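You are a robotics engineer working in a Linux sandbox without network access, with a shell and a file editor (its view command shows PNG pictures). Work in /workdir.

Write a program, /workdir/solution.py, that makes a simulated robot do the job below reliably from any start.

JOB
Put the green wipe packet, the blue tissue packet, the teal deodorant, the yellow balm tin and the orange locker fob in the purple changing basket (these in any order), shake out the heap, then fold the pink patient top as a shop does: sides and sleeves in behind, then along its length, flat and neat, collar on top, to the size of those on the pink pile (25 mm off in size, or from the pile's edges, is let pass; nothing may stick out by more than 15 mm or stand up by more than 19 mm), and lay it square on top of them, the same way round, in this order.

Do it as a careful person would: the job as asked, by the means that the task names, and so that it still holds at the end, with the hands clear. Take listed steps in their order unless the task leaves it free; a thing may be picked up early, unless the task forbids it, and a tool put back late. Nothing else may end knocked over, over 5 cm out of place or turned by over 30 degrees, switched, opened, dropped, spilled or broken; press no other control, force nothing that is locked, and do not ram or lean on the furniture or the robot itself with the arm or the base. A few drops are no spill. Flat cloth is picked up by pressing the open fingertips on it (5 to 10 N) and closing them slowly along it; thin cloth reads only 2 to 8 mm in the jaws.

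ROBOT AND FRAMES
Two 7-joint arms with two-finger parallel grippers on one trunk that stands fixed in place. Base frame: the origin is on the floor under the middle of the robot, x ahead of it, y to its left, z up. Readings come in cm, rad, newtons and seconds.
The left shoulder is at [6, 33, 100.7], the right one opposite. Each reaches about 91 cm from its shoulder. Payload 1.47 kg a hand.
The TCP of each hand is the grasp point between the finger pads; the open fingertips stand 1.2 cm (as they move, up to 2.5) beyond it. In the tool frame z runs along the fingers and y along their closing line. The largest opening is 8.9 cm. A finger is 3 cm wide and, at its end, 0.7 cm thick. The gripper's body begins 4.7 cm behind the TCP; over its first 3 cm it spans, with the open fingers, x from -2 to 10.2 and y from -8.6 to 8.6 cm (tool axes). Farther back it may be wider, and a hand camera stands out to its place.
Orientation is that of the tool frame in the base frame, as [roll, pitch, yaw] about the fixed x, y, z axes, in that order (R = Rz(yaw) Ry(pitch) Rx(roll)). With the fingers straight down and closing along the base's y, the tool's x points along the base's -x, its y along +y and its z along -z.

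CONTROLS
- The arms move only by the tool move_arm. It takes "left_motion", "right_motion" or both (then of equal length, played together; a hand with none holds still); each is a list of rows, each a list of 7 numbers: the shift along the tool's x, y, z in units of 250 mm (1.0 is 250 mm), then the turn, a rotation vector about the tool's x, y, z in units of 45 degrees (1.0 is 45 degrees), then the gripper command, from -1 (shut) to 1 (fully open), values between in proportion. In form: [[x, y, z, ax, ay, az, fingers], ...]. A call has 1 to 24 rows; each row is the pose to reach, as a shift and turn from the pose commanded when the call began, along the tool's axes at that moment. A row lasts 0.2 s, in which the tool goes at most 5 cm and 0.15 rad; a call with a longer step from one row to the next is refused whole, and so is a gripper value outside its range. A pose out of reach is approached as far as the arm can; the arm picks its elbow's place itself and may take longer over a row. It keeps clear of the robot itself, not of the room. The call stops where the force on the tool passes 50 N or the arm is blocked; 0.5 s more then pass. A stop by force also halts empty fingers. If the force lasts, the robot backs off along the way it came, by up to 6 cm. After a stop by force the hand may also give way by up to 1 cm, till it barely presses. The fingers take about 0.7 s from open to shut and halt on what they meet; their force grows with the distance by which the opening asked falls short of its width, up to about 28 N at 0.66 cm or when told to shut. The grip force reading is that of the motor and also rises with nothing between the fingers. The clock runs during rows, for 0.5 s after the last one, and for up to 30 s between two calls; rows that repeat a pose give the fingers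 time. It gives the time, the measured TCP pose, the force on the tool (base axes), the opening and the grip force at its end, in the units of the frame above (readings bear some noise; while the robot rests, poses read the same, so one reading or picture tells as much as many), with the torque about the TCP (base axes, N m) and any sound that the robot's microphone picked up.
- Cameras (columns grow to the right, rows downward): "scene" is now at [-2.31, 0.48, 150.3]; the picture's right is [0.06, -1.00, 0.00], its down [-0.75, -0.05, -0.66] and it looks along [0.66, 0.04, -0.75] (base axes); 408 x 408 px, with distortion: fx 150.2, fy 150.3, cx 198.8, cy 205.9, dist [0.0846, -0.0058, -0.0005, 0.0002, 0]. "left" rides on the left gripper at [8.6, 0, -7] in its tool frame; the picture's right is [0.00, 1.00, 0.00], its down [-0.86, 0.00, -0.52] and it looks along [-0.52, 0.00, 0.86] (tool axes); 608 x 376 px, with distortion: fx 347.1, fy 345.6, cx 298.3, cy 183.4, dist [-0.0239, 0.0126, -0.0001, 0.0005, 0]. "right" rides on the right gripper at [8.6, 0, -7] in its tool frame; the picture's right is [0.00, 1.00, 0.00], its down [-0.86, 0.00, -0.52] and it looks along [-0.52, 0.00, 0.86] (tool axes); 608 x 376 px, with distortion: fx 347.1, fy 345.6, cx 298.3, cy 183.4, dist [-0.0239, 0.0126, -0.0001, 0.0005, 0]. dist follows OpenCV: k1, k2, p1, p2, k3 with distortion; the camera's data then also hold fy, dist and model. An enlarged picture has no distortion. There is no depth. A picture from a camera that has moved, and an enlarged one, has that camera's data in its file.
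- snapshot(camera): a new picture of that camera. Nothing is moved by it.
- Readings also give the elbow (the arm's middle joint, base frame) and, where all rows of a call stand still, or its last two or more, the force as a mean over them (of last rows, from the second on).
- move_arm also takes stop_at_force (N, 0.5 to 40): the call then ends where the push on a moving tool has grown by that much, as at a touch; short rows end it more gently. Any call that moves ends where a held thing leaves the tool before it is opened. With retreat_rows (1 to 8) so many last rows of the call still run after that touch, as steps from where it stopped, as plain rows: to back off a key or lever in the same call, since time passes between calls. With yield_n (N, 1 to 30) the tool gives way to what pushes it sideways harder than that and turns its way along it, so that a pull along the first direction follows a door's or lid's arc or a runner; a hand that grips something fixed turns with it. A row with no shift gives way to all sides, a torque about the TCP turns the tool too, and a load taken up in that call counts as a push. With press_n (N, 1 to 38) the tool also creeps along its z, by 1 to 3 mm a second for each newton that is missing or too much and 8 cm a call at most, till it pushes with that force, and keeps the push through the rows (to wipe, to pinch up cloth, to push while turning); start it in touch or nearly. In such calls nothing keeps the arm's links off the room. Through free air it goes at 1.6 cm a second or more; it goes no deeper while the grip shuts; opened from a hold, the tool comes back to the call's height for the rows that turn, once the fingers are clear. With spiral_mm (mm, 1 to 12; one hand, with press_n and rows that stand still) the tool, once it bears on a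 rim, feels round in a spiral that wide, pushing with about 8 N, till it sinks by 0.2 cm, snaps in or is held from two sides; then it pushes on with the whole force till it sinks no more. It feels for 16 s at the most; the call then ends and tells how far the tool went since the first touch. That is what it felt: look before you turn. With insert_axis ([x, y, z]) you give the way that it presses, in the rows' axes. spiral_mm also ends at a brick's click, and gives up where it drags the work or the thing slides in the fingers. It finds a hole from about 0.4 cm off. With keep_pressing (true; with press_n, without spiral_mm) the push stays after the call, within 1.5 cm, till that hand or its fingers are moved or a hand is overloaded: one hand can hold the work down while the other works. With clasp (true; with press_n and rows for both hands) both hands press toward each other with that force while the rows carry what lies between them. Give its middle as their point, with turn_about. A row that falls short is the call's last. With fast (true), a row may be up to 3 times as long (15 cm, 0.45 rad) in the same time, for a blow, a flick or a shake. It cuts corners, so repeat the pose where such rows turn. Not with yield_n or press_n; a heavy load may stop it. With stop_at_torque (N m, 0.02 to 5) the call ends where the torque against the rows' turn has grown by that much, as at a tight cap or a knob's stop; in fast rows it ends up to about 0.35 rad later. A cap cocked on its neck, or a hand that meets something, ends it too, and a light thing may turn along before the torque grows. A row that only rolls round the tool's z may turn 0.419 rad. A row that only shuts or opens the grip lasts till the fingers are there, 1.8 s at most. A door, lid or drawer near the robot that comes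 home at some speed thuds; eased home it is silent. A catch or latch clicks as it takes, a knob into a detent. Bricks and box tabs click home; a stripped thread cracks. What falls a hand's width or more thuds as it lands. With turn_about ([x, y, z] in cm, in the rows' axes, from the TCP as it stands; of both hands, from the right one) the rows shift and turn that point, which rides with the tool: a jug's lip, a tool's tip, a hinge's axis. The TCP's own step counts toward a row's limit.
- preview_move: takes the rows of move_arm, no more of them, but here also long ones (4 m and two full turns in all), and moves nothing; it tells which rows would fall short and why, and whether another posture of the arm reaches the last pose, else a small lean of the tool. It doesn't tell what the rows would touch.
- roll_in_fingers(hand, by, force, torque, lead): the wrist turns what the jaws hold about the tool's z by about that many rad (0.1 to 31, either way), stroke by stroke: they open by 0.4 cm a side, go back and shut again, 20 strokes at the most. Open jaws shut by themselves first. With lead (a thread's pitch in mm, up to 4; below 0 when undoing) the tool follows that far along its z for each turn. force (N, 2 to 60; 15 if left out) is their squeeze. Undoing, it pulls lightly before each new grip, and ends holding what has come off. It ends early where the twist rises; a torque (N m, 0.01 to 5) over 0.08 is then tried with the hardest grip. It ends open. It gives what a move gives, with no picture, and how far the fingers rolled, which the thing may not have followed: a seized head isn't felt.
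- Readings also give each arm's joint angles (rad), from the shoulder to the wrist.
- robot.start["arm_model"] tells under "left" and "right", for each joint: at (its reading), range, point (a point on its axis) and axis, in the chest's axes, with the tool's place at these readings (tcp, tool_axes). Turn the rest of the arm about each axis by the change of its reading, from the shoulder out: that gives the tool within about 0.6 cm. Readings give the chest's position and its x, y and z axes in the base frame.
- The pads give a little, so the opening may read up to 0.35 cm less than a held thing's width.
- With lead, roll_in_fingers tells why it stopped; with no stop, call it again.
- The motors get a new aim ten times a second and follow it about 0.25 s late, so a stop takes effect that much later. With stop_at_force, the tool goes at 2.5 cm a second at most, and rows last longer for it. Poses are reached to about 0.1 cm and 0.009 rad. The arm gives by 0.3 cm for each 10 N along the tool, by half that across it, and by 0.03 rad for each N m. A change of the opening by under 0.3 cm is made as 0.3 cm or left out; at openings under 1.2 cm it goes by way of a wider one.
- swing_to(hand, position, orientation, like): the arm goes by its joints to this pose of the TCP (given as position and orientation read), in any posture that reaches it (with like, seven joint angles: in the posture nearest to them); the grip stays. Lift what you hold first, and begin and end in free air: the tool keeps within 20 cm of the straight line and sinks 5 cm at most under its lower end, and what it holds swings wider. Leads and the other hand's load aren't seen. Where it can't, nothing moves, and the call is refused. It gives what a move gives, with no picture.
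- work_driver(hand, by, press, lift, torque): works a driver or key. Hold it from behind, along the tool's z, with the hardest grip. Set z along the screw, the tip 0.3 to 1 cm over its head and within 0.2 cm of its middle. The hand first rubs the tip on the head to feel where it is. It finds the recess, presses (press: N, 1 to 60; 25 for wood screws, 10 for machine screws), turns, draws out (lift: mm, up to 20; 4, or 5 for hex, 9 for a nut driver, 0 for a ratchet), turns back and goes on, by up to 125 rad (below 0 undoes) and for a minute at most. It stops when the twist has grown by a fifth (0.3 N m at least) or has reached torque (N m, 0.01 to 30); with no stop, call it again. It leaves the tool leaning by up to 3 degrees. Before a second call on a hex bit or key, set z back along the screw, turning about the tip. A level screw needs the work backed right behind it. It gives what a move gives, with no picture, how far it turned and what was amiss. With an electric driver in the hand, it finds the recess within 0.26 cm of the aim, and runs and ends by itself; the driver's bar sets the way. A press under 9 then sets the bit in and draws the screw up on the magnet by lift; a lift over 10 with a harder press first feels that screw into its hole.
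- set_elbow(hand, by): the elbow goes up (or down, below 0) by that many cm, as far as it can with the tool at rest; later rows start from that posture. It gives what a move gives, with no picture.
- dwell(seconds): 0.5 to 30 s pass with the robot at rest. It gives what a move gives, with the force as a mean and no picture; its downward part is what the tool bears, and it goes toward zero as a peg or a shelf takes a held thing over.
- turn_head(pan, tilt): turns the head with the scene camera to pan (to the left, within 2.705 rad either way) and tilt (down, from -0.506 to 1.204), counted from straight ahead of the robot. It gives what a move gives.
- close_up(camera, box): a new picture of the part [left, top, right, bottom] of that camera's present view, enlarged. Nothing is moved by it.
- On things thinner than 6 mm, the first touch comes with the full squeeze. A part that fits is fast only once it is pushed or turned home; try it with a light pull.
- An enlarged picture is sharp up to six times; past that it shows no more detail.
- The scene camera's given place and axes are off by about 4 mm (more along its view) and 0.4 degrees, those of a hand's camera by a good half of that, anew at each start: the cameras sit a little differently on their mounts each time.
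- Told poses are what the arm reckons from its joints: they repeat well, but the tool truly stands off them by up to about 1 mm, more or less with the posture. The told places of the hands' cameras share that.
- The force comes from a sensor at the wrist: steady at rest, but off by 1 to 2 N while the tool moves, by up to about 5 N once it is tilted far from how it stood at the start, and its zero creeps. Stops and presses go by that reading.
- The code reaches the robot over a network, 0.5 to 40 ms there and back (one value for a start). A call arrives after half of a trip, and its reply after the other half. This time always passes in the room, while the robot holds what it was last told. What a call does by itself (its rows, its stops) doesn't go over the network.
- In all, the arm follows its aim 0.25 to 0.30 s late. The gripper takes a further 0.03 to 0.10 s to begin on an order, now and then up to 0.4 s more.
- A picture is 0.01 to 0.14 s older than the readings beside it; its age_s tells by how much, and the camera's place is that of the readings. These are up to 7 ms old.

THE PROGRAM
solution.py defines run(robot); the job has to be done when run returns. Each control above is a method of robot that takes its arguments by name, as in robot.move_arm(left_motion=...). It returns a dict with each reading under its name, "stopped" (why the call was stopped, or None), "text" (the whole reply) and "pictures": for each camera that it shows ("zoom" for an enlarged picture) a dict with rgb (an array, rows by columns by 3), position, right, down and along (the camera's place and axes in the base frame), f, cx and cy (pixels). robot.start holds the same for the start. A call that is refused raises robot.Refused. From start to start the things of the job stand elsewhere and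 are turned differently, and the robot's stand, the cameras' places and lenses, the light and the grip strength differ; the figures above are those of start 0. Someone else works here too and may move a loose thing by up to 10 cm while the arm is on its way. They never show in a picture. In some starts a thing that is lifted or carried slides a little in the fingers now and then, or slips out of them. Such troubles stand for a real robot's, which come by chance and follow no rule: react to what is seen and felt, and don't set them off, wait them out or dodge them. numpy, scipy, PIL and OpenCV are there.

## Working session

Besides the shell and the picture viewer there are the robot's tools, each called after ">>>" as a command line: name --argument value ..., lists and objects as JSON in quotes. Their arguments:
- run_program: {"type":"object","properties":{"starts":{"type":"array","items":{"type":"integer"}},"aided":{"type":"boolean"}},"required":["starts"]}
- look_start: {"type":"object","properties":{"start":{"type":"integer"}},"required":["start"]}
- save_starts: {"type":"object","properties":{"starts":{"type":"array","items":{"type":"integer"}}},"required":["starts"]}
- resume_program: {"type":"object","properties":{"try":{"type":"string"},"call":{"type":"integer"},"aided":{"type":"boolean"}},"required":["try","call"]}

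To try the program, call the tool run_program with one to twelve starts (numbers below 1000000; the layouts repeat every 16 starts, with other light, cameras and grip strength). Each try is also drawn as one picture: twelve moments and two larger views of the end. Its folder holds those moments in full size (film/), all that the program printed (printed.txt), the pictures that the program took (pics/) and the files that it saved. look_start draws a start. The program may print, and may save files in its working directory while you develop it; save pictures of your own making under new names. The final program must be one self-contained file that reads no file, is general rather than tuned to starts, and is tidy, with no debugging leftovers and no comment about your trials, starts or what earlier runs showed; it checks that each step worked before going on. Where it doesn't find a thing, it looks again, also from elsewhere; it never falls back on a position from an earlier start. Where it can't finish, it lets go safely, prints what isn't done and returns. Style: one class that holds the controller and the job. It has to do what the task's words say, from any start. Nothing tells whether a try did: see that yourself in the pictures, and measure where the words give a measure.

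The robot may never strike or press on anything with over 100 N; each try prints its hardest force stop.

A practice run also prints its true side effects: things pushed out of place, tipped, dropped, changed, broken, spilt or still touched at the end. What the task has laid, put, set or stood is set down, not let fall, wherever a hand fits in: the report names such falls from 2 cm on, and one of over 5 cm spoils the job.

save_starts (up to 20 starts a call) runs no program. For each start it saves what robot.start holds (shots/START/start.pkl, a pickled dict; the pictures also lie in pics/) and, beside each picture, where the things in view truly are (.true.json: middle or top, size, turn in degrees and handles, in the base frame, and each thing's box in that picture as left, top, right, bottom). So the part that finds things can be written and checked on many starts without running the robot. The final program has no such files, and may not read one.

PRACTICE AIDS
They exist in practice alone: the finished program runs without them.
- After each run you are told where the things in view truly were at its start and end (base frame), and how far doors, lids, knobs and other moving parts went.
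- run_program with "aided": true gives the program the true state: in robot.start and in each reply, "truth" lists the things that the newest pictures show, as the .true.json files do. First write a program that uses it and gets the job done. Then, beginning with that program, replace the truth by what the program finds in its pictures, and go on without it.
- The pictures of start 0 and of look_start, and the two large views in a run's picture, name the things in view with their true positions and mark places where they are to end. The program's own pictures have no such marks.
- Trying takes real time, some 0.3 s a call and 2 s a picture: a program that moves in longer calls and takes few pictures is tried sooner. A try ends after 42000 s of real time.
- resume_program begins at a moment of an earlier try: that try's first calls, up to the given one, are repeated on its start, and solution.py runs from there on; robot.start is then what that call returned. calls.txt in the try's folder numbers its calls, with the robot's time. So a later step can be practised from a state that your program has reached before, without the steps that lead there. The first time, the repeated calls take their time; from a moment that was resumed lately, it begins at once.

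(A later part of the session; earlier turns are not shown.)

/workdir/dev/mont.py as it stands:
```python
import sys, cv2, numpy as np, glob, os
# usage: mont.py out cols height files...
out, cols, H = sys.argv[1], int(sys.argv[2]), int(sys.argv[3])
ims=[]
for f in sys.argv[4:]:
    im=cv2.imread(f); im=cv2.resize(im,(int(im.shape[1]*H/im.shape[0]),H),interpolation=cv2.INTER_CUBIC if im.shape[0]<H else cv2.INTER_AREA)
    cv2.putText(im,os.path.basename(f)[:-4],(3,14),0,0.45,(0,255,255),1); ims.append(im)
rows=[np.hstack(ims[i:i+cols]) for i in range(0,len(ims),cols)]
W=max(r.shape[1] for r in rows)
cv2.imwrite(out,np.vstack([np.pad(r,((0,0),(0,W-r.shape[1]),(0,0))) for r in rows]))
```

```bash
cd /workdir && python3 dev/mont.py pics/m.png 6 330 $(for s in 100 102 103 104 105 106 107 111; do ls runs/012_start$s/pics/*zoom.png | tail -6; done | head -24)
```

```text
(no output)
```

View /workdir/pics/m.png

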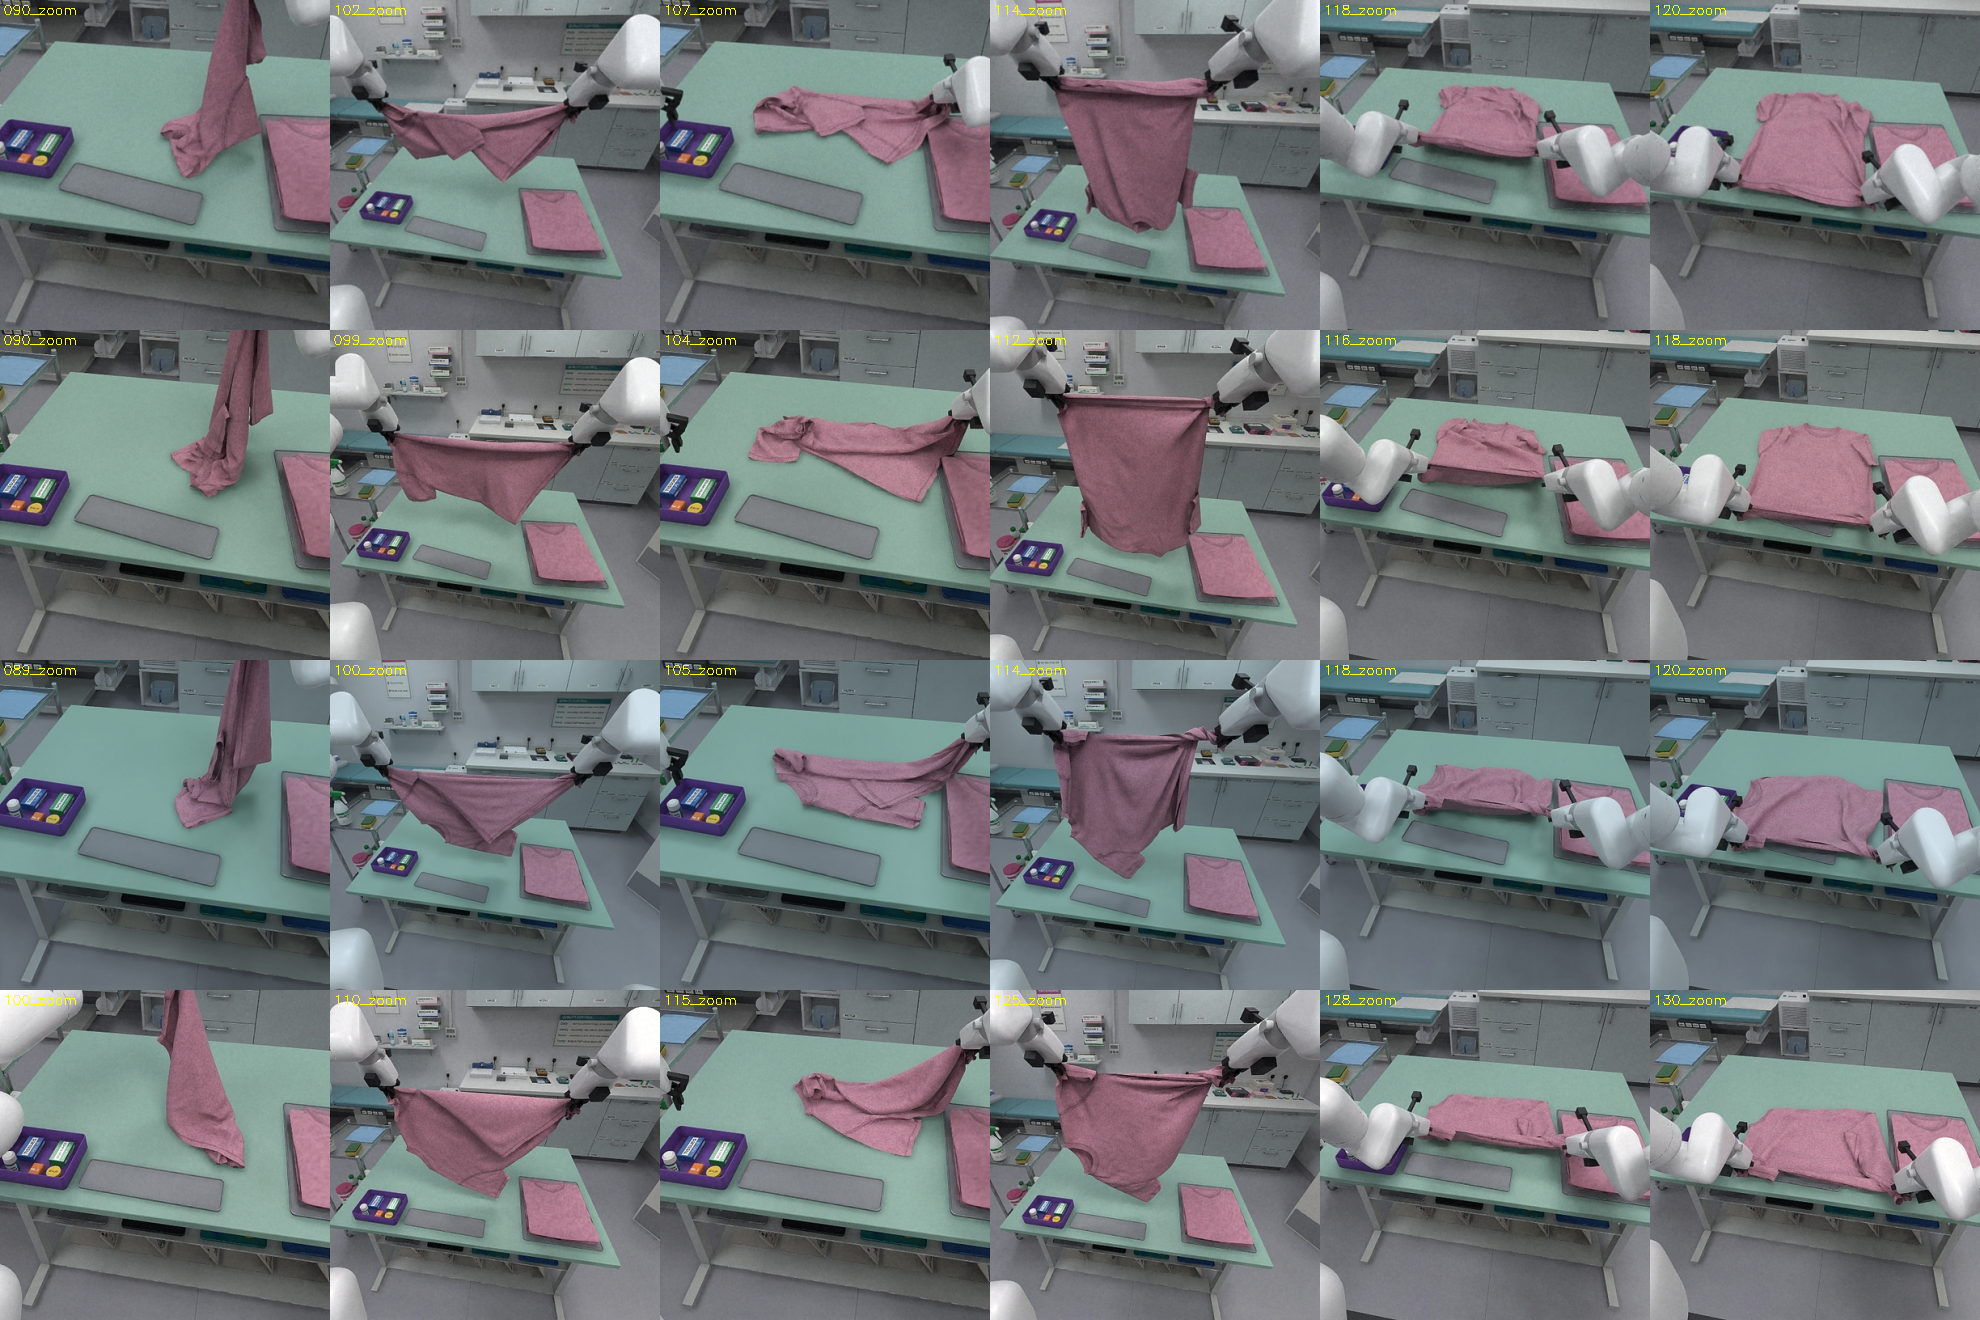

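```bash
cd /workdir && python3 dev/mont.py pics/m.png 6 320 $(for s in 105 106 107 109 110 111; do ls runs/012_start$s/pics/*zoom.png | tail -6; done)
```

```text
(no output)
```

View /workdir/pics/m.png

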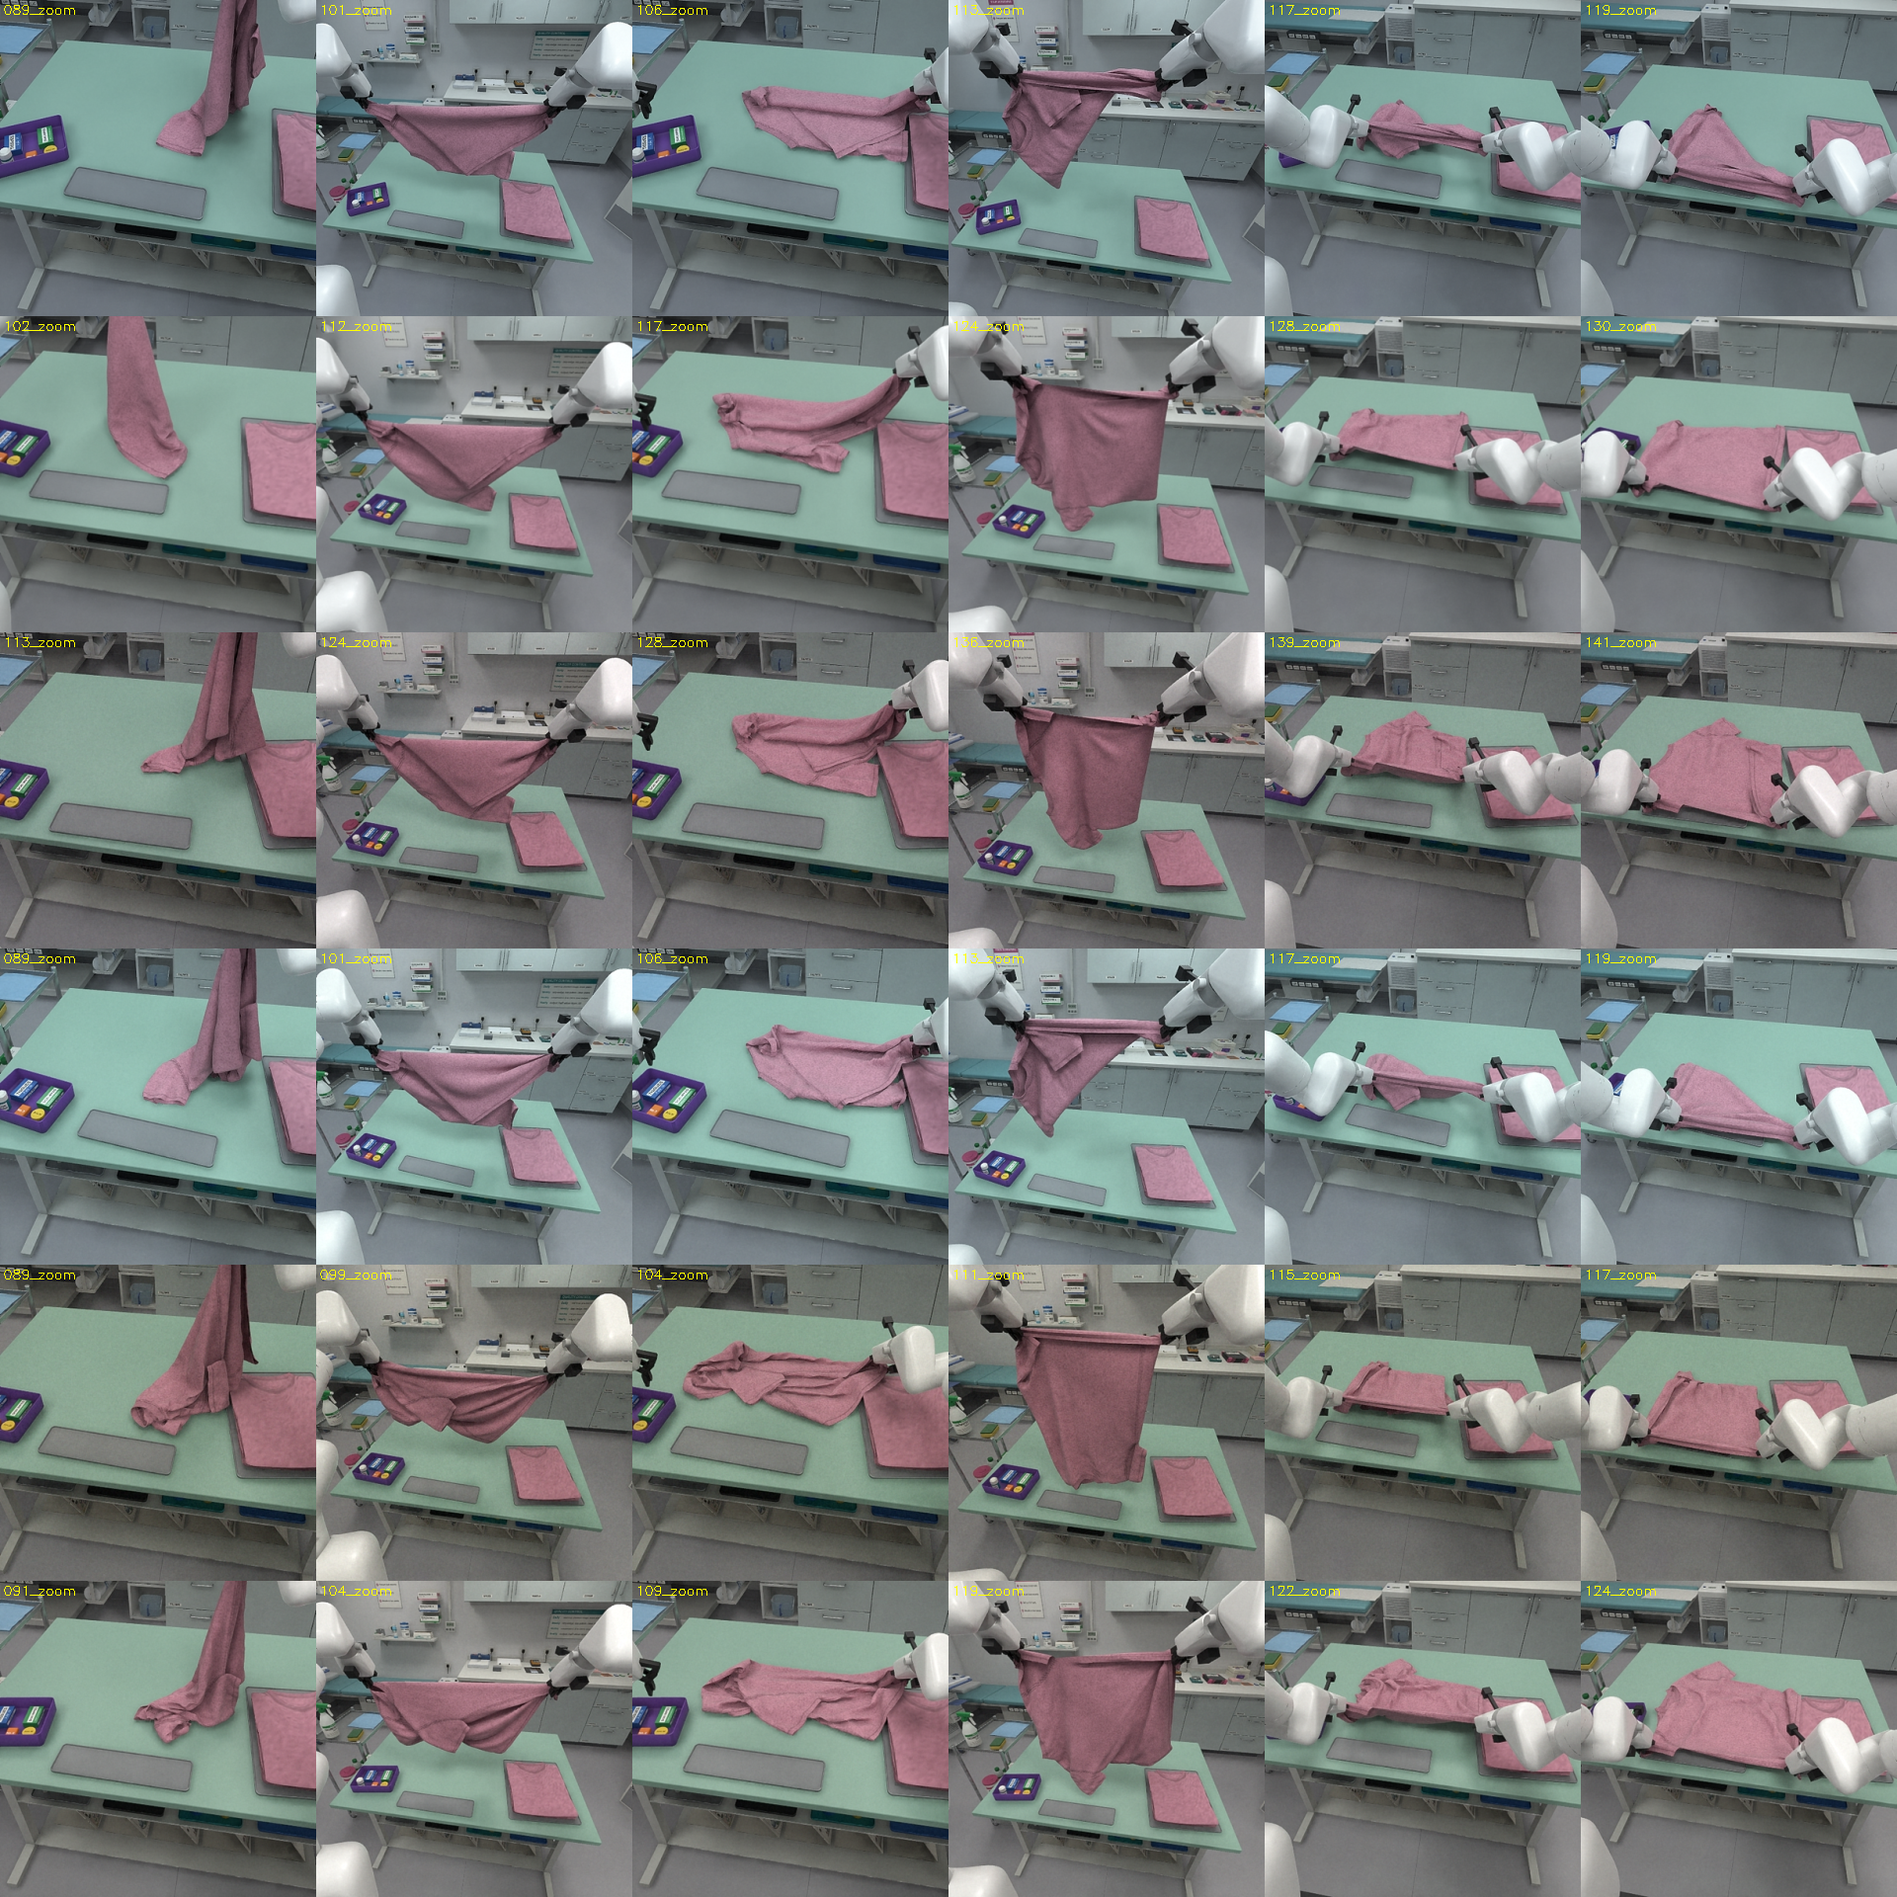

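```bash
cd /workdir && sed -n '/^#5[0-9]/,$p' runs/012_start111/log.txt | sed -E "s/ j \[[^]]*\]//g; s/'corners': .*'top_z'/top/" | cut -c1-230; grep -h variant runs/012_start10[0-3]/log.txt | cut -c1-420
```

```text
#50 88s move_arm TRUTH {top: 88.4, 'own_corners': [[91.2, 15.6, 74.4], [80.8, 12.9, 74.2], [89.9, 27.3, 75.2], [88.7, 8.8, 74.1]], 'lies_open': 0.12, 'neck': [70.9, 17.9, 74.5]} t 80.9 late 0.0 | l [60.9 57.7 88.1] F [-0.7  0.3 -0
#51 88s move_arm TRUTH {top: 88.4, 'own_corners': [[91.2, 15.6, 74.4], [80.8, 12.9, 74.2], [89.9, 27.3, 75.2], [88.7, 8.8, 74.1]], 'lies_open': 0.12, 'neck': [70.9, 17.9, 74.5]} t 82.1 late 0.5 | l [60.9 57.7 88.2] F [-0.4  0.2  0
#52 89s snapshot TRUTH {top: 88.4, 'own_corners': [[91.2, 15.6, 74.4], [80.8, 12.9, 74.2], [89.9, 27.3, 75.2], [88.7, 8.8, 74.1]], 'lies_open': 0.12, 'neck': [70.9, 17.9, 74.5]}
#53 91s move_arm TRUTH {top: 88.4, 'own_corners': [[91.2, 15.6, 74.4], [80.8, 12.9, 74.2], [89.9, 27.3, 75.2], [88.7, 8.8, 74.1]], 'lies_open': 0.12, 'neck': [70.9, 17.9, 74.5]} t 84.8 late 1.0 | l [ 42.1  58.  108. ] F [-0.1  0.1
#54 92s close_up TRUTH {top: 88.4, 'own_corners': [[91.2, 15.6, 74.4], [80.8, 12.9, 74.2], [89.9, 27.3, 75.2], [88.7, 8.8, 74.1]], 'lies_open': 0.12, 'neck': [70.9, 17.9, 74.5]}
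tip [73.3 23.1 74.5] spot [74.5 21.7 74. ]
#55 113s move_arm TRUTH {top: 86.2, 'own_corners': [[91.2, 15.6, 74.3], [80.8, 12.8, 74.1], [89.7, 27.5, 75.2], [88.8, 8.7, 74.1]], 'lies_open': 0.12, 'neck': [71.0, 18.1, 74.3]} t 88.2 late 0.1 | l [74.2 21.7 77.6] F [-1.2  0.7  
#56 276s move_arm TRUTH {top: 86.2, 'own_corners': [[91.2, 15.5, 74.4], [80.7, 12.8, 74.2], [89.9, 27.7, 75.1], [88.8, 8.7, 74.1]], 'lies_open': 0.12, 'neck': [71.4, 19.8, 74.3]} t 93.4 late 2.1 | l [74.4 21.7 77.2] F [-1.3  1.1  
#57 345s move_arm TRUTH {top: 108.3, 'own_corners': [[91.2, 15.3, 74.6], [79.8, 13.8, 74.1], [70.5, 20.2, 79.7], [78.7, 6.2, 74.1]], 'lies_open': 0.11, 'neck': [66.6, 14.2, 101.4]} t 96.4 late 0.9 | l [ 68.   13.8 109.5] F [-0.6  
#58 389s move_arm TRUTH {top: 149.4, 'own_corners': [[60.5, 4.2, 80.1], [63.6, 12.7, 83.9], [75.1, 13.6, 121.9], [69.3, 16.8, 106.8]], 'lies_open': 0.08, 'neck': [65.1, 14.8, 142.3]} t 98.9 late 0.2 | l [ 62.9  13.5 149.1] F [-0.3
#59 448s move_arm TRUTH {top: 149.4, 'own_corners': [[65.9, 4.5, 79.0], [65.3, 13.8, 83.5], [74.1, 15.2, 121.5], [67.9, 17.3, 106.4]], 'lies_open': 0.07, 'neck': [64.9, 14.4, 142.2]} t 102.4 late 0.2 | l [ 63.   13.5 149. ] F [-0.
#60 448s close_up TRUTH {top: 149.4, 'own_corners': [[65.8, 4.5, 79.0], [65.2, 13.8, 83.5], [74.1, 15.2, 121.5], [67.9, 17.3, 106.4]], 'lies_open': 0.07, 'neck': [64.9, 14.4, 142.2]}
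hanging low [63.   5.9 81.8] area 668.5 depth 67.25
## length left 67.25
#61 510s move_arm TRUTH {top: 125.2, 'own_corners': [[68.2, 2.9, 74.5], [69.6, 14.9, 74.2], [94.7, 29.1, 97.1], [86.8, 28.4, 82.1]], 'lies_open': 0.14, 'neck': [85.2, 27.7, 117.9]} t 106.1 late 1.0 | l [ 83.7  26.2 125.5] F [-0.1 
#62 511s close_up TRUTH {top: 125.2, 'own_corners': [[68.2, 2.9, 74.4], [69.6, 14.9, 74.2], [94.6, 29.1, 97.1], [86.8, 28.4, 82.1]], 'lies_open': 0.15, 'neck': [85.2, 27.8, 117.9]}
tip [67.4  4.1 74.5] spot [69.1  5.1 74. ]
#63 588s move_arm TRUTH {top: 125.2, 'own_corners': [[68.0, 3.0, 74.7], [69.6, 14.9, 74.2], [94.3, 29.3, 96.9], [86.4, 27.9, 82.0]], 'lies_open': 0.14, 'neck': [85.2, 27.7, 117.9]} t 110.7 late 0.9 | r [68.5  4.9 77.4] F [ 0.   0.
#64 677s move_arm TRUTH {top: 125.2, 'own_corners': [[68.3, 4.3, 74.4], [69.6, 14.9, 74.2], [94.1, 29.2, 96.9], [86.1, 28.0, 82.0]], 'lies_open': 0.14, 'neck': [85.1, 27.7, 117.9]} t 115.7 late 1.9 | r [68.8  4.8 76.7] F [-0.1 -1.
#65 732s move_arm TRUTH {top: 123.1, 'own_corners': [[68.3, 6.3, 119.0], [75.2, 1.4, 85.8], [77.8, 40.6, 87.5], [67.8, 25.0, 76.2]], 'lies_open': 0.13, 'neck': [71.5, 38.9, 109.6]} t 118.4 late 0.2 | l [ 71.9  38.  118.2] F [-0.5 
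#66 775s move_arm TRUTH {top: 122.9, 'own_corners': [[68.3, 6.3, 119.0], [77.0, 2.9, 85.6], [78.3, 39.7, 75.2], [64.5, 7.0, 74.1]], 'lies_open': 0.15, 'neck': [74.1, 37.8, 77.5]} t 120.6 late 1.5 | l [ 71.9  38.  118.1] F [-0.4  0
#67 825s move_arm TRUTH {top: 152.5, 'own_corners': [[64.9, 13.2, 147.8], [70.6, 6.4, 116.4], [71.0, 8.7, 81.3], [56.7, 11.6, 102.9]], 'lies_open': 0.07, 'neck': [68.4, 16.1, 88.8]} t 123.7 late 1.0 | l [ 41.9  57.9 108.1] F [-0.4
#68 883s move_arm TRUTH {top: 152.5, 'own_corners': [[64.9, 13.3, 147.8], [70.5, 7.7, 116.1], [70.2, 10.4, 80.8], [57.4, 13.1, 102.3]], 'lies_open': 0.07, 'neck': [65.6, 16.9, 88.3]} t 127.9 late 0.9 | r [ 63.   12.  148.8] F [-0.
#69 884s close_up TRUTH {top: 152.5, 'own_corners': [[64.9, 13.3, 147.8], [70.5, 7.8, 116.1], [70.2, 10.4, 80.8], [57.4, 13.1, 102.3]], 'lies_open': 0.07, 'neck': [65.7, 16.9, 88.3]}
hanging low [63.  13.9 84.8] area 617.75 depth 64.21428571428571
## length right 64.21428571428571
#70 936s move_arm TRUTH {top: 124.2, 'own_corners': [[83.9, -2.4, 120.0], [91.5, -4.5, 86.9], [71.1, 9.1, 74.1], [78.2, -1.9, 74.1]], 'lies_open': 0.14, 'neck': [71.2, 19.3, 76.9]} t 131.1 late 0.3 | r [ 82.7  -2.7 122.1] F [ 0.  
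#71 937s close_up TRUTH {top: 124.2, 'own_corners': [[83.9, -2.4, 120.0], [91.2, -4.2, 86.9], [71.1, 9.1, 74.1], [78.2, -1.8, 74.1]], 'lies_open': 0.14, 'neck': [71.2, 19.3, 76.9]}
tip [74.4 25.4 74.5] spot [75.8 23.9 74. ]
#72 999s move_arm TRUTH {top: 124.3, 'own_corners': [[83.9, -2.3, 120.1], [91.7, -4.0, 87.0], [71.1, 9.0, 74.1], [78.1, -2.0, 74.1]], 'lies_open': 0.14, 'neck': [71.3, 19.4, 76.3]} t 134.5 late 0.3 | l [75.5 23.9 77.5] F [-0.4  1.
#73 1231s move_arm TRUTH {top: 124.3, 'own_corners': [[83.9, -2.4, 120.1], [91.1, -4.1, 86.9], [71.1, 10.4, 74.1], [77.7, -0.4, 74.1]], 'lies_open': 0.14, 'neck': [71.7, 21.4, 76.1]} t 143.9 late 6.3 | l [75.6 23.9 77.2] F [-0.2  
#74 1297s move_arm TRUTH {top: 129.0, 'own_corners': [[68.3, -12.0, 125.5], [70.5, -6.0, 90.3], [67.8, 46.6, 95.7], [64.5, 21.9, 90.0]], 'lies_open': 0.18, 'neck': [67.9, 43.5, 118.0]} t 147.2 late 0.2 | l [ 67.8  43.2 127.1] F [-
#75 1310s move_arm TRUTH {top: 128.9, 'own_corners': [[68.3, -13.2, 125.5], [72.4, -5.8, 90.5], [68.5, 48.0, 95.7], [66.2, 21.7, 90.6]], 'lies_open': 0.17, 'neck': [68.1, 44.6, 118.0]} t 148.0 late 0.1 | l [ 67.9  44.4 127.1] F [-
#76 1323s move_arm TRUTH {top: 129.0, 'own_corners': [[68.3, -14.5, 125.6], [73.8, -5.8, 90.8], [69.3, 47.7, 95.5], [67.3, 21.3, 91.7]], 'lies_open': 0.16, 'neck': [68.3, 45.4, 118.0]} t 148.8 late 0.1 | l [ 67.9  45.5 127.2] F [-
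#77 1336s move_arm TRUTH {top: 128.9, 'own_corners': [[68.3, -15.6, 125.5], [74.0, -5.5, 91.1], [70.0, 47.8, 95.4], [66.8, 20.9, 92.9]], 'lies_open': 0.16, 'neck': [68.4, 46.3, 117.9]} t 149.6 late 0.1 | l [ 67.8  46.8 127.1] F [-
#78 1349s move_arm TRUTH {top: 128.9, 'own_corners': [[68.4, -16.8, 125.5], [74.1, -5.3, 91.5], [70.9, 47.3, 95.4], [66.5, 20.3, 94.4]], 'lies_open': 0.15, 'neck': [68.5, 46.9, 118.0]} t 150.4 late 0.1 | l [ 67.8  47.9 127.1] F [-
#79 1362s move_arm TRUTH {top: 129.0, 'own_corners': [[68.3, -18.0, 125.6], [73.0, -4.7, 91.9], [72.4, 46.5, 95.5], [66.1, 19.8, 96.3]], 'lies_open': 0.16, 'neck': [68.2, 47.1, 118.1]} t 151.2 late 0.1 | l [ 67.9  49.2 127.1] F [-
#80 1377s move_arm TRUTH {top: 128.9, 'own_corners': [[68.3, -19.1, 125.5], [73.9, -4.3, 92.5], [72.7, 45.6, 95.8], [65.4, 19.0, 98.4]], 'lies_open': 0.17, 'neck': [67.5, 47.0, 118.2]} t 152.0 late 0.1 | l [ 67.9  50.2 127.1] F [-
span 69.56953008671658 pull 2.25
#81 1426s move_arm TRUTH {top: 129.0, 'own_corners': [[68.3, -19.2, 125.5], [75.5, -4.1, 92.3], [73.1, 45.4, 95.6], [66.7, 19.2, 97.5]], 'lies_open': 0.17, 'neck': [69.5, 44.2, 116.1]} t 155.0 late 0.1 | l [ 67.9  50.3 127.2] F [-
#82 1427s close_up TRUTH {top: 129.0, 'own_corners': [[68.3, -19.2, 125.5], [75.5, -4.2, 92.3], [73.1, 45.3, 95.6], [66.9, 19.2, 97.5]], 'lies_open': 0.17, 'neck': [69.5, 44.2, 116.1]}
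hanging low [67.9 19.2 98.3] area 1684.25 depth 29.252499999999998
#83 1508s move_arm TRUTH {top: 85.9, 'own_corners': [[87.4, -14.3, 82.3], [76.0, -4.1, 74.1], [74.3, 45.3, 74.1], [68.7, 19.3, 74.1]], 'lies_open': 0.43, 'neck': [88.6, 42.9, 76.7]} t 159.8 late 0.3 | l [88.1 34.9 84. ] F [-0.8  0
#84 1532s move_arm TRUTH {top: 85.9, 'own_corners': [[87.4, -14.3, 82.3], [76.0, -4.1, 74.1], [74.3, 45.3, 74.1], [68.7, 19.3, 74.1]], 'lies_open': 0.43, 'neck': [89.5, 43.5, 75.4]} t 161.2 late 0.7 | l [88.1 34.9 84. ] F [-0.7  0
#85 1589s move_arm TRUTH {top: 85.9, 'own_corners': [[87.4, -14.3, 82.3], [76.0, -4.1, 74.1], [74.3, 45.3, 74.1], [68.7, 19.3, 74.1]], 'lies_open': 0.43, 'neck': [89.5, 43.5, 75.4]} t 164.6 late 0.9 | l [ 52.   49.9 100. ] F [-0.4
#86 1590s close_up TRUTH {top: 85.9, 'own_corners': [[87.4, -14.3, 82.3], [76.0, -4.1, 74.1], [74.3, 45.3, 74.1], [68.7, 19.3, 74.1]], 'lies_open': 0.43, 'neck': [89.5, 43.5, 75.4]}
tip [69.4 17.9 74.5] spot [71.3 18.3 74. ]
#87 1651s move_arm TRUTH {top: 85.9, 'own_corners': [[87.4, -14.3, 82.3], [76.0, -4.1, 74.1], [74.3, 45.3, 74.1], [68.7, 19.3, 74.1]], 'lies_open': 0.43, 'neck': [89.5, 43.5, 75.4]} t 168.2 late 0.9 | l [71.2 18.3 77.6] F [-0.6  0
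#88 1859s move_arm TRUTH {top: 85.9, 'own_corners': [[87.4, -14.3, 82.3], [76.0, -4.1, 74.1], [74.3, 45.3, 74.1], [69.6, 18.6, 74.4]], 'lies_open': 0.43, 'neck': [89.3, 43.5, 75.4]} t 178.2 late 6.9 | l [71.4 18.4 76.8] F [-0.2  2
#89 1948s move_arm TRUTH {top: 143.8, 'own_corners': [[63.0, -6.0, 139.7], [72.1, -9.3, 106.2], [69.5, 23.0, 76.7], [62.3, 37.9, 138.3]], 'lies_open': 0.12, 'neck': [61.8, 42.0, 106.0]} t 182.8 late 0.9 | l [ 62.3  37.9 141.3] F [
#90 1972s move_arm TRUTH {top: 143.9, 'own_corners': [[63.0, -7.2, 139.7], [71.6, -11.4, 106.4], [68.2, 22.4, 77.0], [62.3, 39.0, 138.3]], 'lies_open': 0.11, 'neck': [62.1, 42.9, 106.0]} t 184.4 late 0.9 | l [ 62.2  39.1 141.3] F 
#91 1985s move_arm TRUTH {top: 143.8, 'own_corners': [[63.0, -8.4, 139.7], [71.6, -13.4, 106.5], [66.7, 22.4, 77.5], [62.2, 40.2, 138.3]], 'lies_open': 0.1, 'neck': [65.4, 43.6, 106.0]} t 185.3 late 0.2 | l [ 62.2  40.2 141.3] F [
#92 1997s move_arm TRUTH {top: 143.8, 'own_corners': [[63.0, -9.5, 139.7], [71.2, -14.2, 106.4], [64.8, 21.7, 78.7], [62.2, 41.3, 138.3]], 'lies_open': 0.1, 'neck': [64.7, 40.9, 106.2]} t 186.1 late 0.1 | l [ 62.2  41.4 141.3] F [
span 51.47287602028787 pull 2.6999999999999997
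#93 2043s move_arm TRUTH {top: 143.8, 'own_corners': [[63.0, -9.5, 139.7], [70.0, -15.1, 106.1], [64.6, 22.5, 78.5], [62.3, 41.4, 138.3]], 'lies_open': 0.11, 'neck': [64.7, 41.0, 106.1]} t 189.2 late 0.2 | l [ 62.2  41.5 141.3] F 
#94 2044s close_up TRUTH {top: 143.8, 'own_corners': [[63.0, -9.5, 139.7], [70.0, -15.1, 106.1], [64.6, 22.5, 78.5], [62.3, 41.4, 138.3]], 'lies_open': 0.11, 'neck': [64.8, 40.9, 106.1]}
hanging low [62.1 20.5 82.3] area 2334.75 depth 59.31181818181818
#95 2071s move_arm TRUTH {top: 143.8, 'own_corners': [[63.5, -9.0, 130.0], [66.4, -12.2, 96.3], [64.4, 31.2, 77.9], [63.1, 40.8, 139.2]], 'lies_open': 0.1, 'neck': [65.8, 46.0, 108.2]} t 191.0 late 0.1 | l [ 61.9  40.8 141.9] F [-
#96 2129s move_arm TRUTH {top: 88.4, 'own_corners': [[63.5, -9.8, 84.7], [94.0, -13.0, 74.5], [114.5, 30.9, 74.1], [62.7, 40.4, 84.1]], 'lies_open': 0.61, 'neck': [87.3, 41.6, 76.0]} t 194.6 late 0.5 | l [63.  40.6 87.1] F [-0.4 -
#97 2129s close_up TRUTH {top: 88.4, 'own_corners': [[63.5, -9.8, 84.7], [94.0, -13.0, 74.5], [114.5, 30.9, 74.1], [62.7, 40.4, 84.1]], 'lies_open': 0.61, 'neck': [87.3, 41.6, 75.9]}
#98 2157s move_arm TRUTH {top: 82.5, 'own_corners': [[49.7, -9.5, 79.6], [89.8, -11.2, 74.6], [112.3, 29.6, 74.1], [48.9, 39.9, 79.3]], 'lies_open': 0.78, 'neck': [80.7, 45.7, 74.3]} t 196.2 late 0.1 | l [50.1 40.2 82. ] F [-0.4 -
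#99 2158s close_up TRUTH {top: 82.6, 'own_corners': [[49.7, -9.5, 79.6], [89.8, -11.2, 74.6], [112.3, 29.6, 74.1], [48.9, 39.9, 79.3]], 'lies_open': 0.78, 'neck': [80.7, 45.7, 74.3]}
#100 2160s snapshot TRUTH {top: 82.5, 'own_corners': [[49.7, -9.5, 79.6], [89.8, -11.2, 74.6], [112.3, 29.6, 74.1], [48.9, 39.9, 79.3]], 'lies_open': 0.78, 'neck': [80.7, 45.7, 74.3]}
#101 2161s snapshot TRUTH {top: 82.5, 'own_corners': [[49.7, -9.5, 79.6], [89.8, -11.2, 74.6], [112.3, 29.6, 74.1], [48.9, 39.9, 79.3]], 'lies_open': 0.78, 'neck': [80.7, 45.7, 74.3]}
variant 0 pile (array([ 70.3, -24.6]), np.float64(0.018776406549197988), np.float64(2.7122351613604203)) None basket (array([66.1, 54.6]), np.float64(-2.165481811644554e-07), np.float64(1.2610744132722473)) {'name': 'purple changing basket', 'centre': [66.9, 54.1, 76.5], 'size': [20.0, 15.0, 5.0], 'yaw': -93.0, 'tilt': 0, 'foot_top_z': [74.0, 79.0]}
variant 2 pile (array([ 74.6, -28.1]), np.float64(-5.605596431479398e-09), np.float64(3.1029430764355634)) {'name': 'folded pink top', 'centre': [75.0, -28.3, 77.3], 'size': [28.6, 37.2, 2.0], 'yaw': -93.0, 'tilt': 0, 'foot_top_z': [76.4, 78.3]} basket (array([68.9, 50.9]), np.float64(-0.2617992975121448), np.float64(1.3263293897007877)) {'name': 'purple changing basket', 'centre': [69.9, 50.6, 76.5], 'size': [20.0, 
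variant 2 pile (array([ 68.4, -28.9]), np.float64(-0.0025544737667708706), np.float64(3.1940994439966452)) None basket (array([59.8, 53.6]), np.float64(-2.0019401114623747e-07), np.float64(1.149437207982183)) {'name': 'purple changing basket', 'centre': [60.1, 53.4, 76.5], 'size': [20.0, 15.0, 5.0], 'yaw': -90.0, 'tilt': 0, 'foot_top_z': [74.0, 79.0]}
variant 1 pile (array([ 75.8, -29.1]), np.float64(-1.3777306628881547e-07), np.float64(3.110905587968142)) None basket (array([67.5, 52.2]), np.float64(-5.6125499803272305e-09), np.float64(1.2104269821382847)) {'name': 'purple changing basket', 'centre': [67.9, 52.1, 76.5], 'size': [20.0, 15.0, 5.0], 'yaw': -94.0, 'tilt': 0, 'foot_top_z': [74.0, 79.0]}
```

```bash
cd /workdir && python3 dev/mont.py pics/m.png 3 620 runs/012_start102/pics/{112,118}_zoom.png runs/012_start100/pics/120_zoom.png; python3 dev/mont.py pics/z.png 7 270 $(ls runs/012_start101/pics/*zoom.png | head -7) $(ls runs/012_start108/pics/*zoom.png | head -7); for s in 101 108; do grep -n -i "stopped\|force\|tip" runs/012_start$s/log.txt | sed -E "s/TRUTH \{.*\}//" | cut -c1-420 | tail -6; done; grep -B1 -A1 -i "thud\|left the\|slip" runs/012_start106/log.txt | sed -E "s/TRUTH \{.*\}//" | cut -c1-330; tail -7 runs/012_start102/log.txt | sed -E "s/'corners': .*'top_z'/top/" | cut -c1-420; tail -6 runs/012_start102/calls.txt
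```

```text
56:tip [70.7 21.2 74.5] spot [72.3 20.3 74. ]
67:tip [62.3  7.5 74.5] spot [63.7  8.5 74. ]
71:#66 1178s move_arm  t 128.0 late 0.6 | l [ 72.1  38.  118. ] F [0.2 0.1 0.1] o 8.87 j [-0.2  0.3  0.2  1.3 -0.1  1.1  0. ] stopped in row 1 (right hand): the held thing left the tool; the commanded pose is now the measured one
79:tip [62.9 39.2 74.5] spot [64.2 37.9 74. ]
80:#72 1216s move_arm  t 138.6 late 0.5 | l [64.4 37.6 80.1] F [-1.8 -1.2  4.4] o 6.12 j [-0.2  0.5  0.1  1.9 -0.1  0.5  0.1] stops so far: 1, the hardest at 67 N stopped in row 10 (left hand): the force on the tool passed its limit at 67 N (the readings are from after the stop); the commanded pose is now the measured one
99:tip [56.3  8.9 74.5] spot [57.9  8.8 74. ]
56:tip [70.5 20.8 74.5] spot [72.1 19.8 74. ]
67:tip [63.4  6.3 74.5] spot [65.   7.2 74. ]
71:#66 1330s move_arm  t 124.9 late 0.4 | l [ 72.1  38.  118. ] F [-1.8 -0.1  1.2] o 8.89 j [-0.3  0.3  0.2  1.3 -0.1  1.1  0. ] stopped in row 1 (right hand): the held thing left the tool; the commanded pose is now the measured one
79:tip [62.7 37.7 74.5] spot [64.  36.6 74. ]
99:tip [68.3 50.5 74.5] spot [70.3 50.  74. ]
100:#89 1983s move_arm  t 172.4 late 0.2 | l [70.4 49.7 81.3] F [-0.9  0.1  2.7] o 6.33 j [-0.3  0.7  0.1  1.5 -0.1  0.7  0.1] stops so far: 1, the hardest at 63 N stopped in row 7 (left hand): the force on the tool passed its limit at 63 N (the readings are from after the stop); the commanded pose is now the measured one
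#89 2253s move_arm TRUTH {top: 143.3, 'own_corners': [[65.6, 31.0, 139.6], [63.2, -11.4, 130.2], [64.1, -7.8, 89.0], [67.7, 34.6, 90.0]], 'lies_open': 0.1, 'neck': [64.0, 16.8, 78.9]} t 186.1 late 0.2 | l [ 62.2  31.7 141.8] F [  0.6 -10.7  -3.5] o 0.47 j [-0.4 -0.3  0.3  1.7  0.2  0.5 -0.1] | r [ 62.  -11.7 132.3] F [-0.1 11.1  2.4] o 0.52 j [ 0.  -0.2  0.3  1.9  0.2  0.2 -0.1] 
#90 2307s move_arm TRUTH {top: 87.8, 'own_corners': [[65.0, 31.5, 83.5], [63.1, -12.0, 84.5], [103.4, -3.3, 75.2], [103.6, 30.7, 74.1]], 'lies_open': 0.59, 'neck': [110.5, 13.0, 74.2]} t 189.7 late 0.5 | l [63.2 32.3 87. ] F [-0.3 -8.9 -0.9] o 0.47 j [ 0.1  0.3 -0.2  2.4 -0.5 -0.2  0.5] | r [ 63.  -11.8  87. ] F [0.1 8.7 0. ] o 0.52 j [ 0.4  0.4 -0.1  2.2 -0.5 -0.2  0.4] 
#91 2308s close_up TRUTH {top: 87.8, 'own_corners': [[65.0, 31.5, 83.5], [63.0, -12.0, 84.5], [103.4, -3.3, 75.2], [103.6, 30.7, 74.1]], 'lies_open': 0.59, 'neck': [110.5, 13.0, 74.2]}
#92 2335s move_arm TRUTH {top: 81.9, 'own_corners': [[50.4, 30.6, 78.1], [49.4, -12.1, 79.6], [98.4, -6.2, 76.0], [97.4, 33.1, 74.1]], 'lies_open': 0.72, 'neck': [107.5, 12.2, 74.2]} t 191.3 late 0.1 | l [50.  31.4 82. ] F [ 0.6 -5.2 -0.6] o 0.44 j [-0.4  0.   0.4  2.6 -0.1  0.1  0.1] | r [ 50.1 -11.6  81.9] F [0.1 5.5 0.4] o 0.47 j [ 0.   0.2  0.4  2.5 -0.3  0.2  0.2] 
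#93 2336s close_up TRUTH {top: 81.9, 'own_corners': [[50.4, 30.6, 78.1], [49.4, -12.1, 79.6], [98.4, -6.2, 76.0], [97.4, 33.1, 74.1]], 'lies_open': 0.72, 'neck': [107.5, 12.2, 74.2]}
#94 2338s snapshot TRUTH {top: 81.9, 'own_corners': [[50.4, 30.6, 78.1], [49.4, -12.0, 79.6], [98.4, -6.2, 76.0], [97.4, 33.1, 74.1]], 'lies_open': 0.72, 'neck': [107.5, 12.2, 74.2]}
#95 2339s snapshot TRUTH {top: 81.9, 'own_corners': [[50.4, 30.6, 78.1], [49.4, -12.0, 79.6], [98.4, -6.2, 76.0], [97.4, 33.1, 74.1]], 'lies_open': 0.72, 'neck': [107.5, 12.2, 74.2]}
90 189.7 s move_arm
91 189.7 s close_up
92 191.3 s move_arm
93 191.4 s close_up
94 191.4 s snapshot
95 191.5 s snapshot
```

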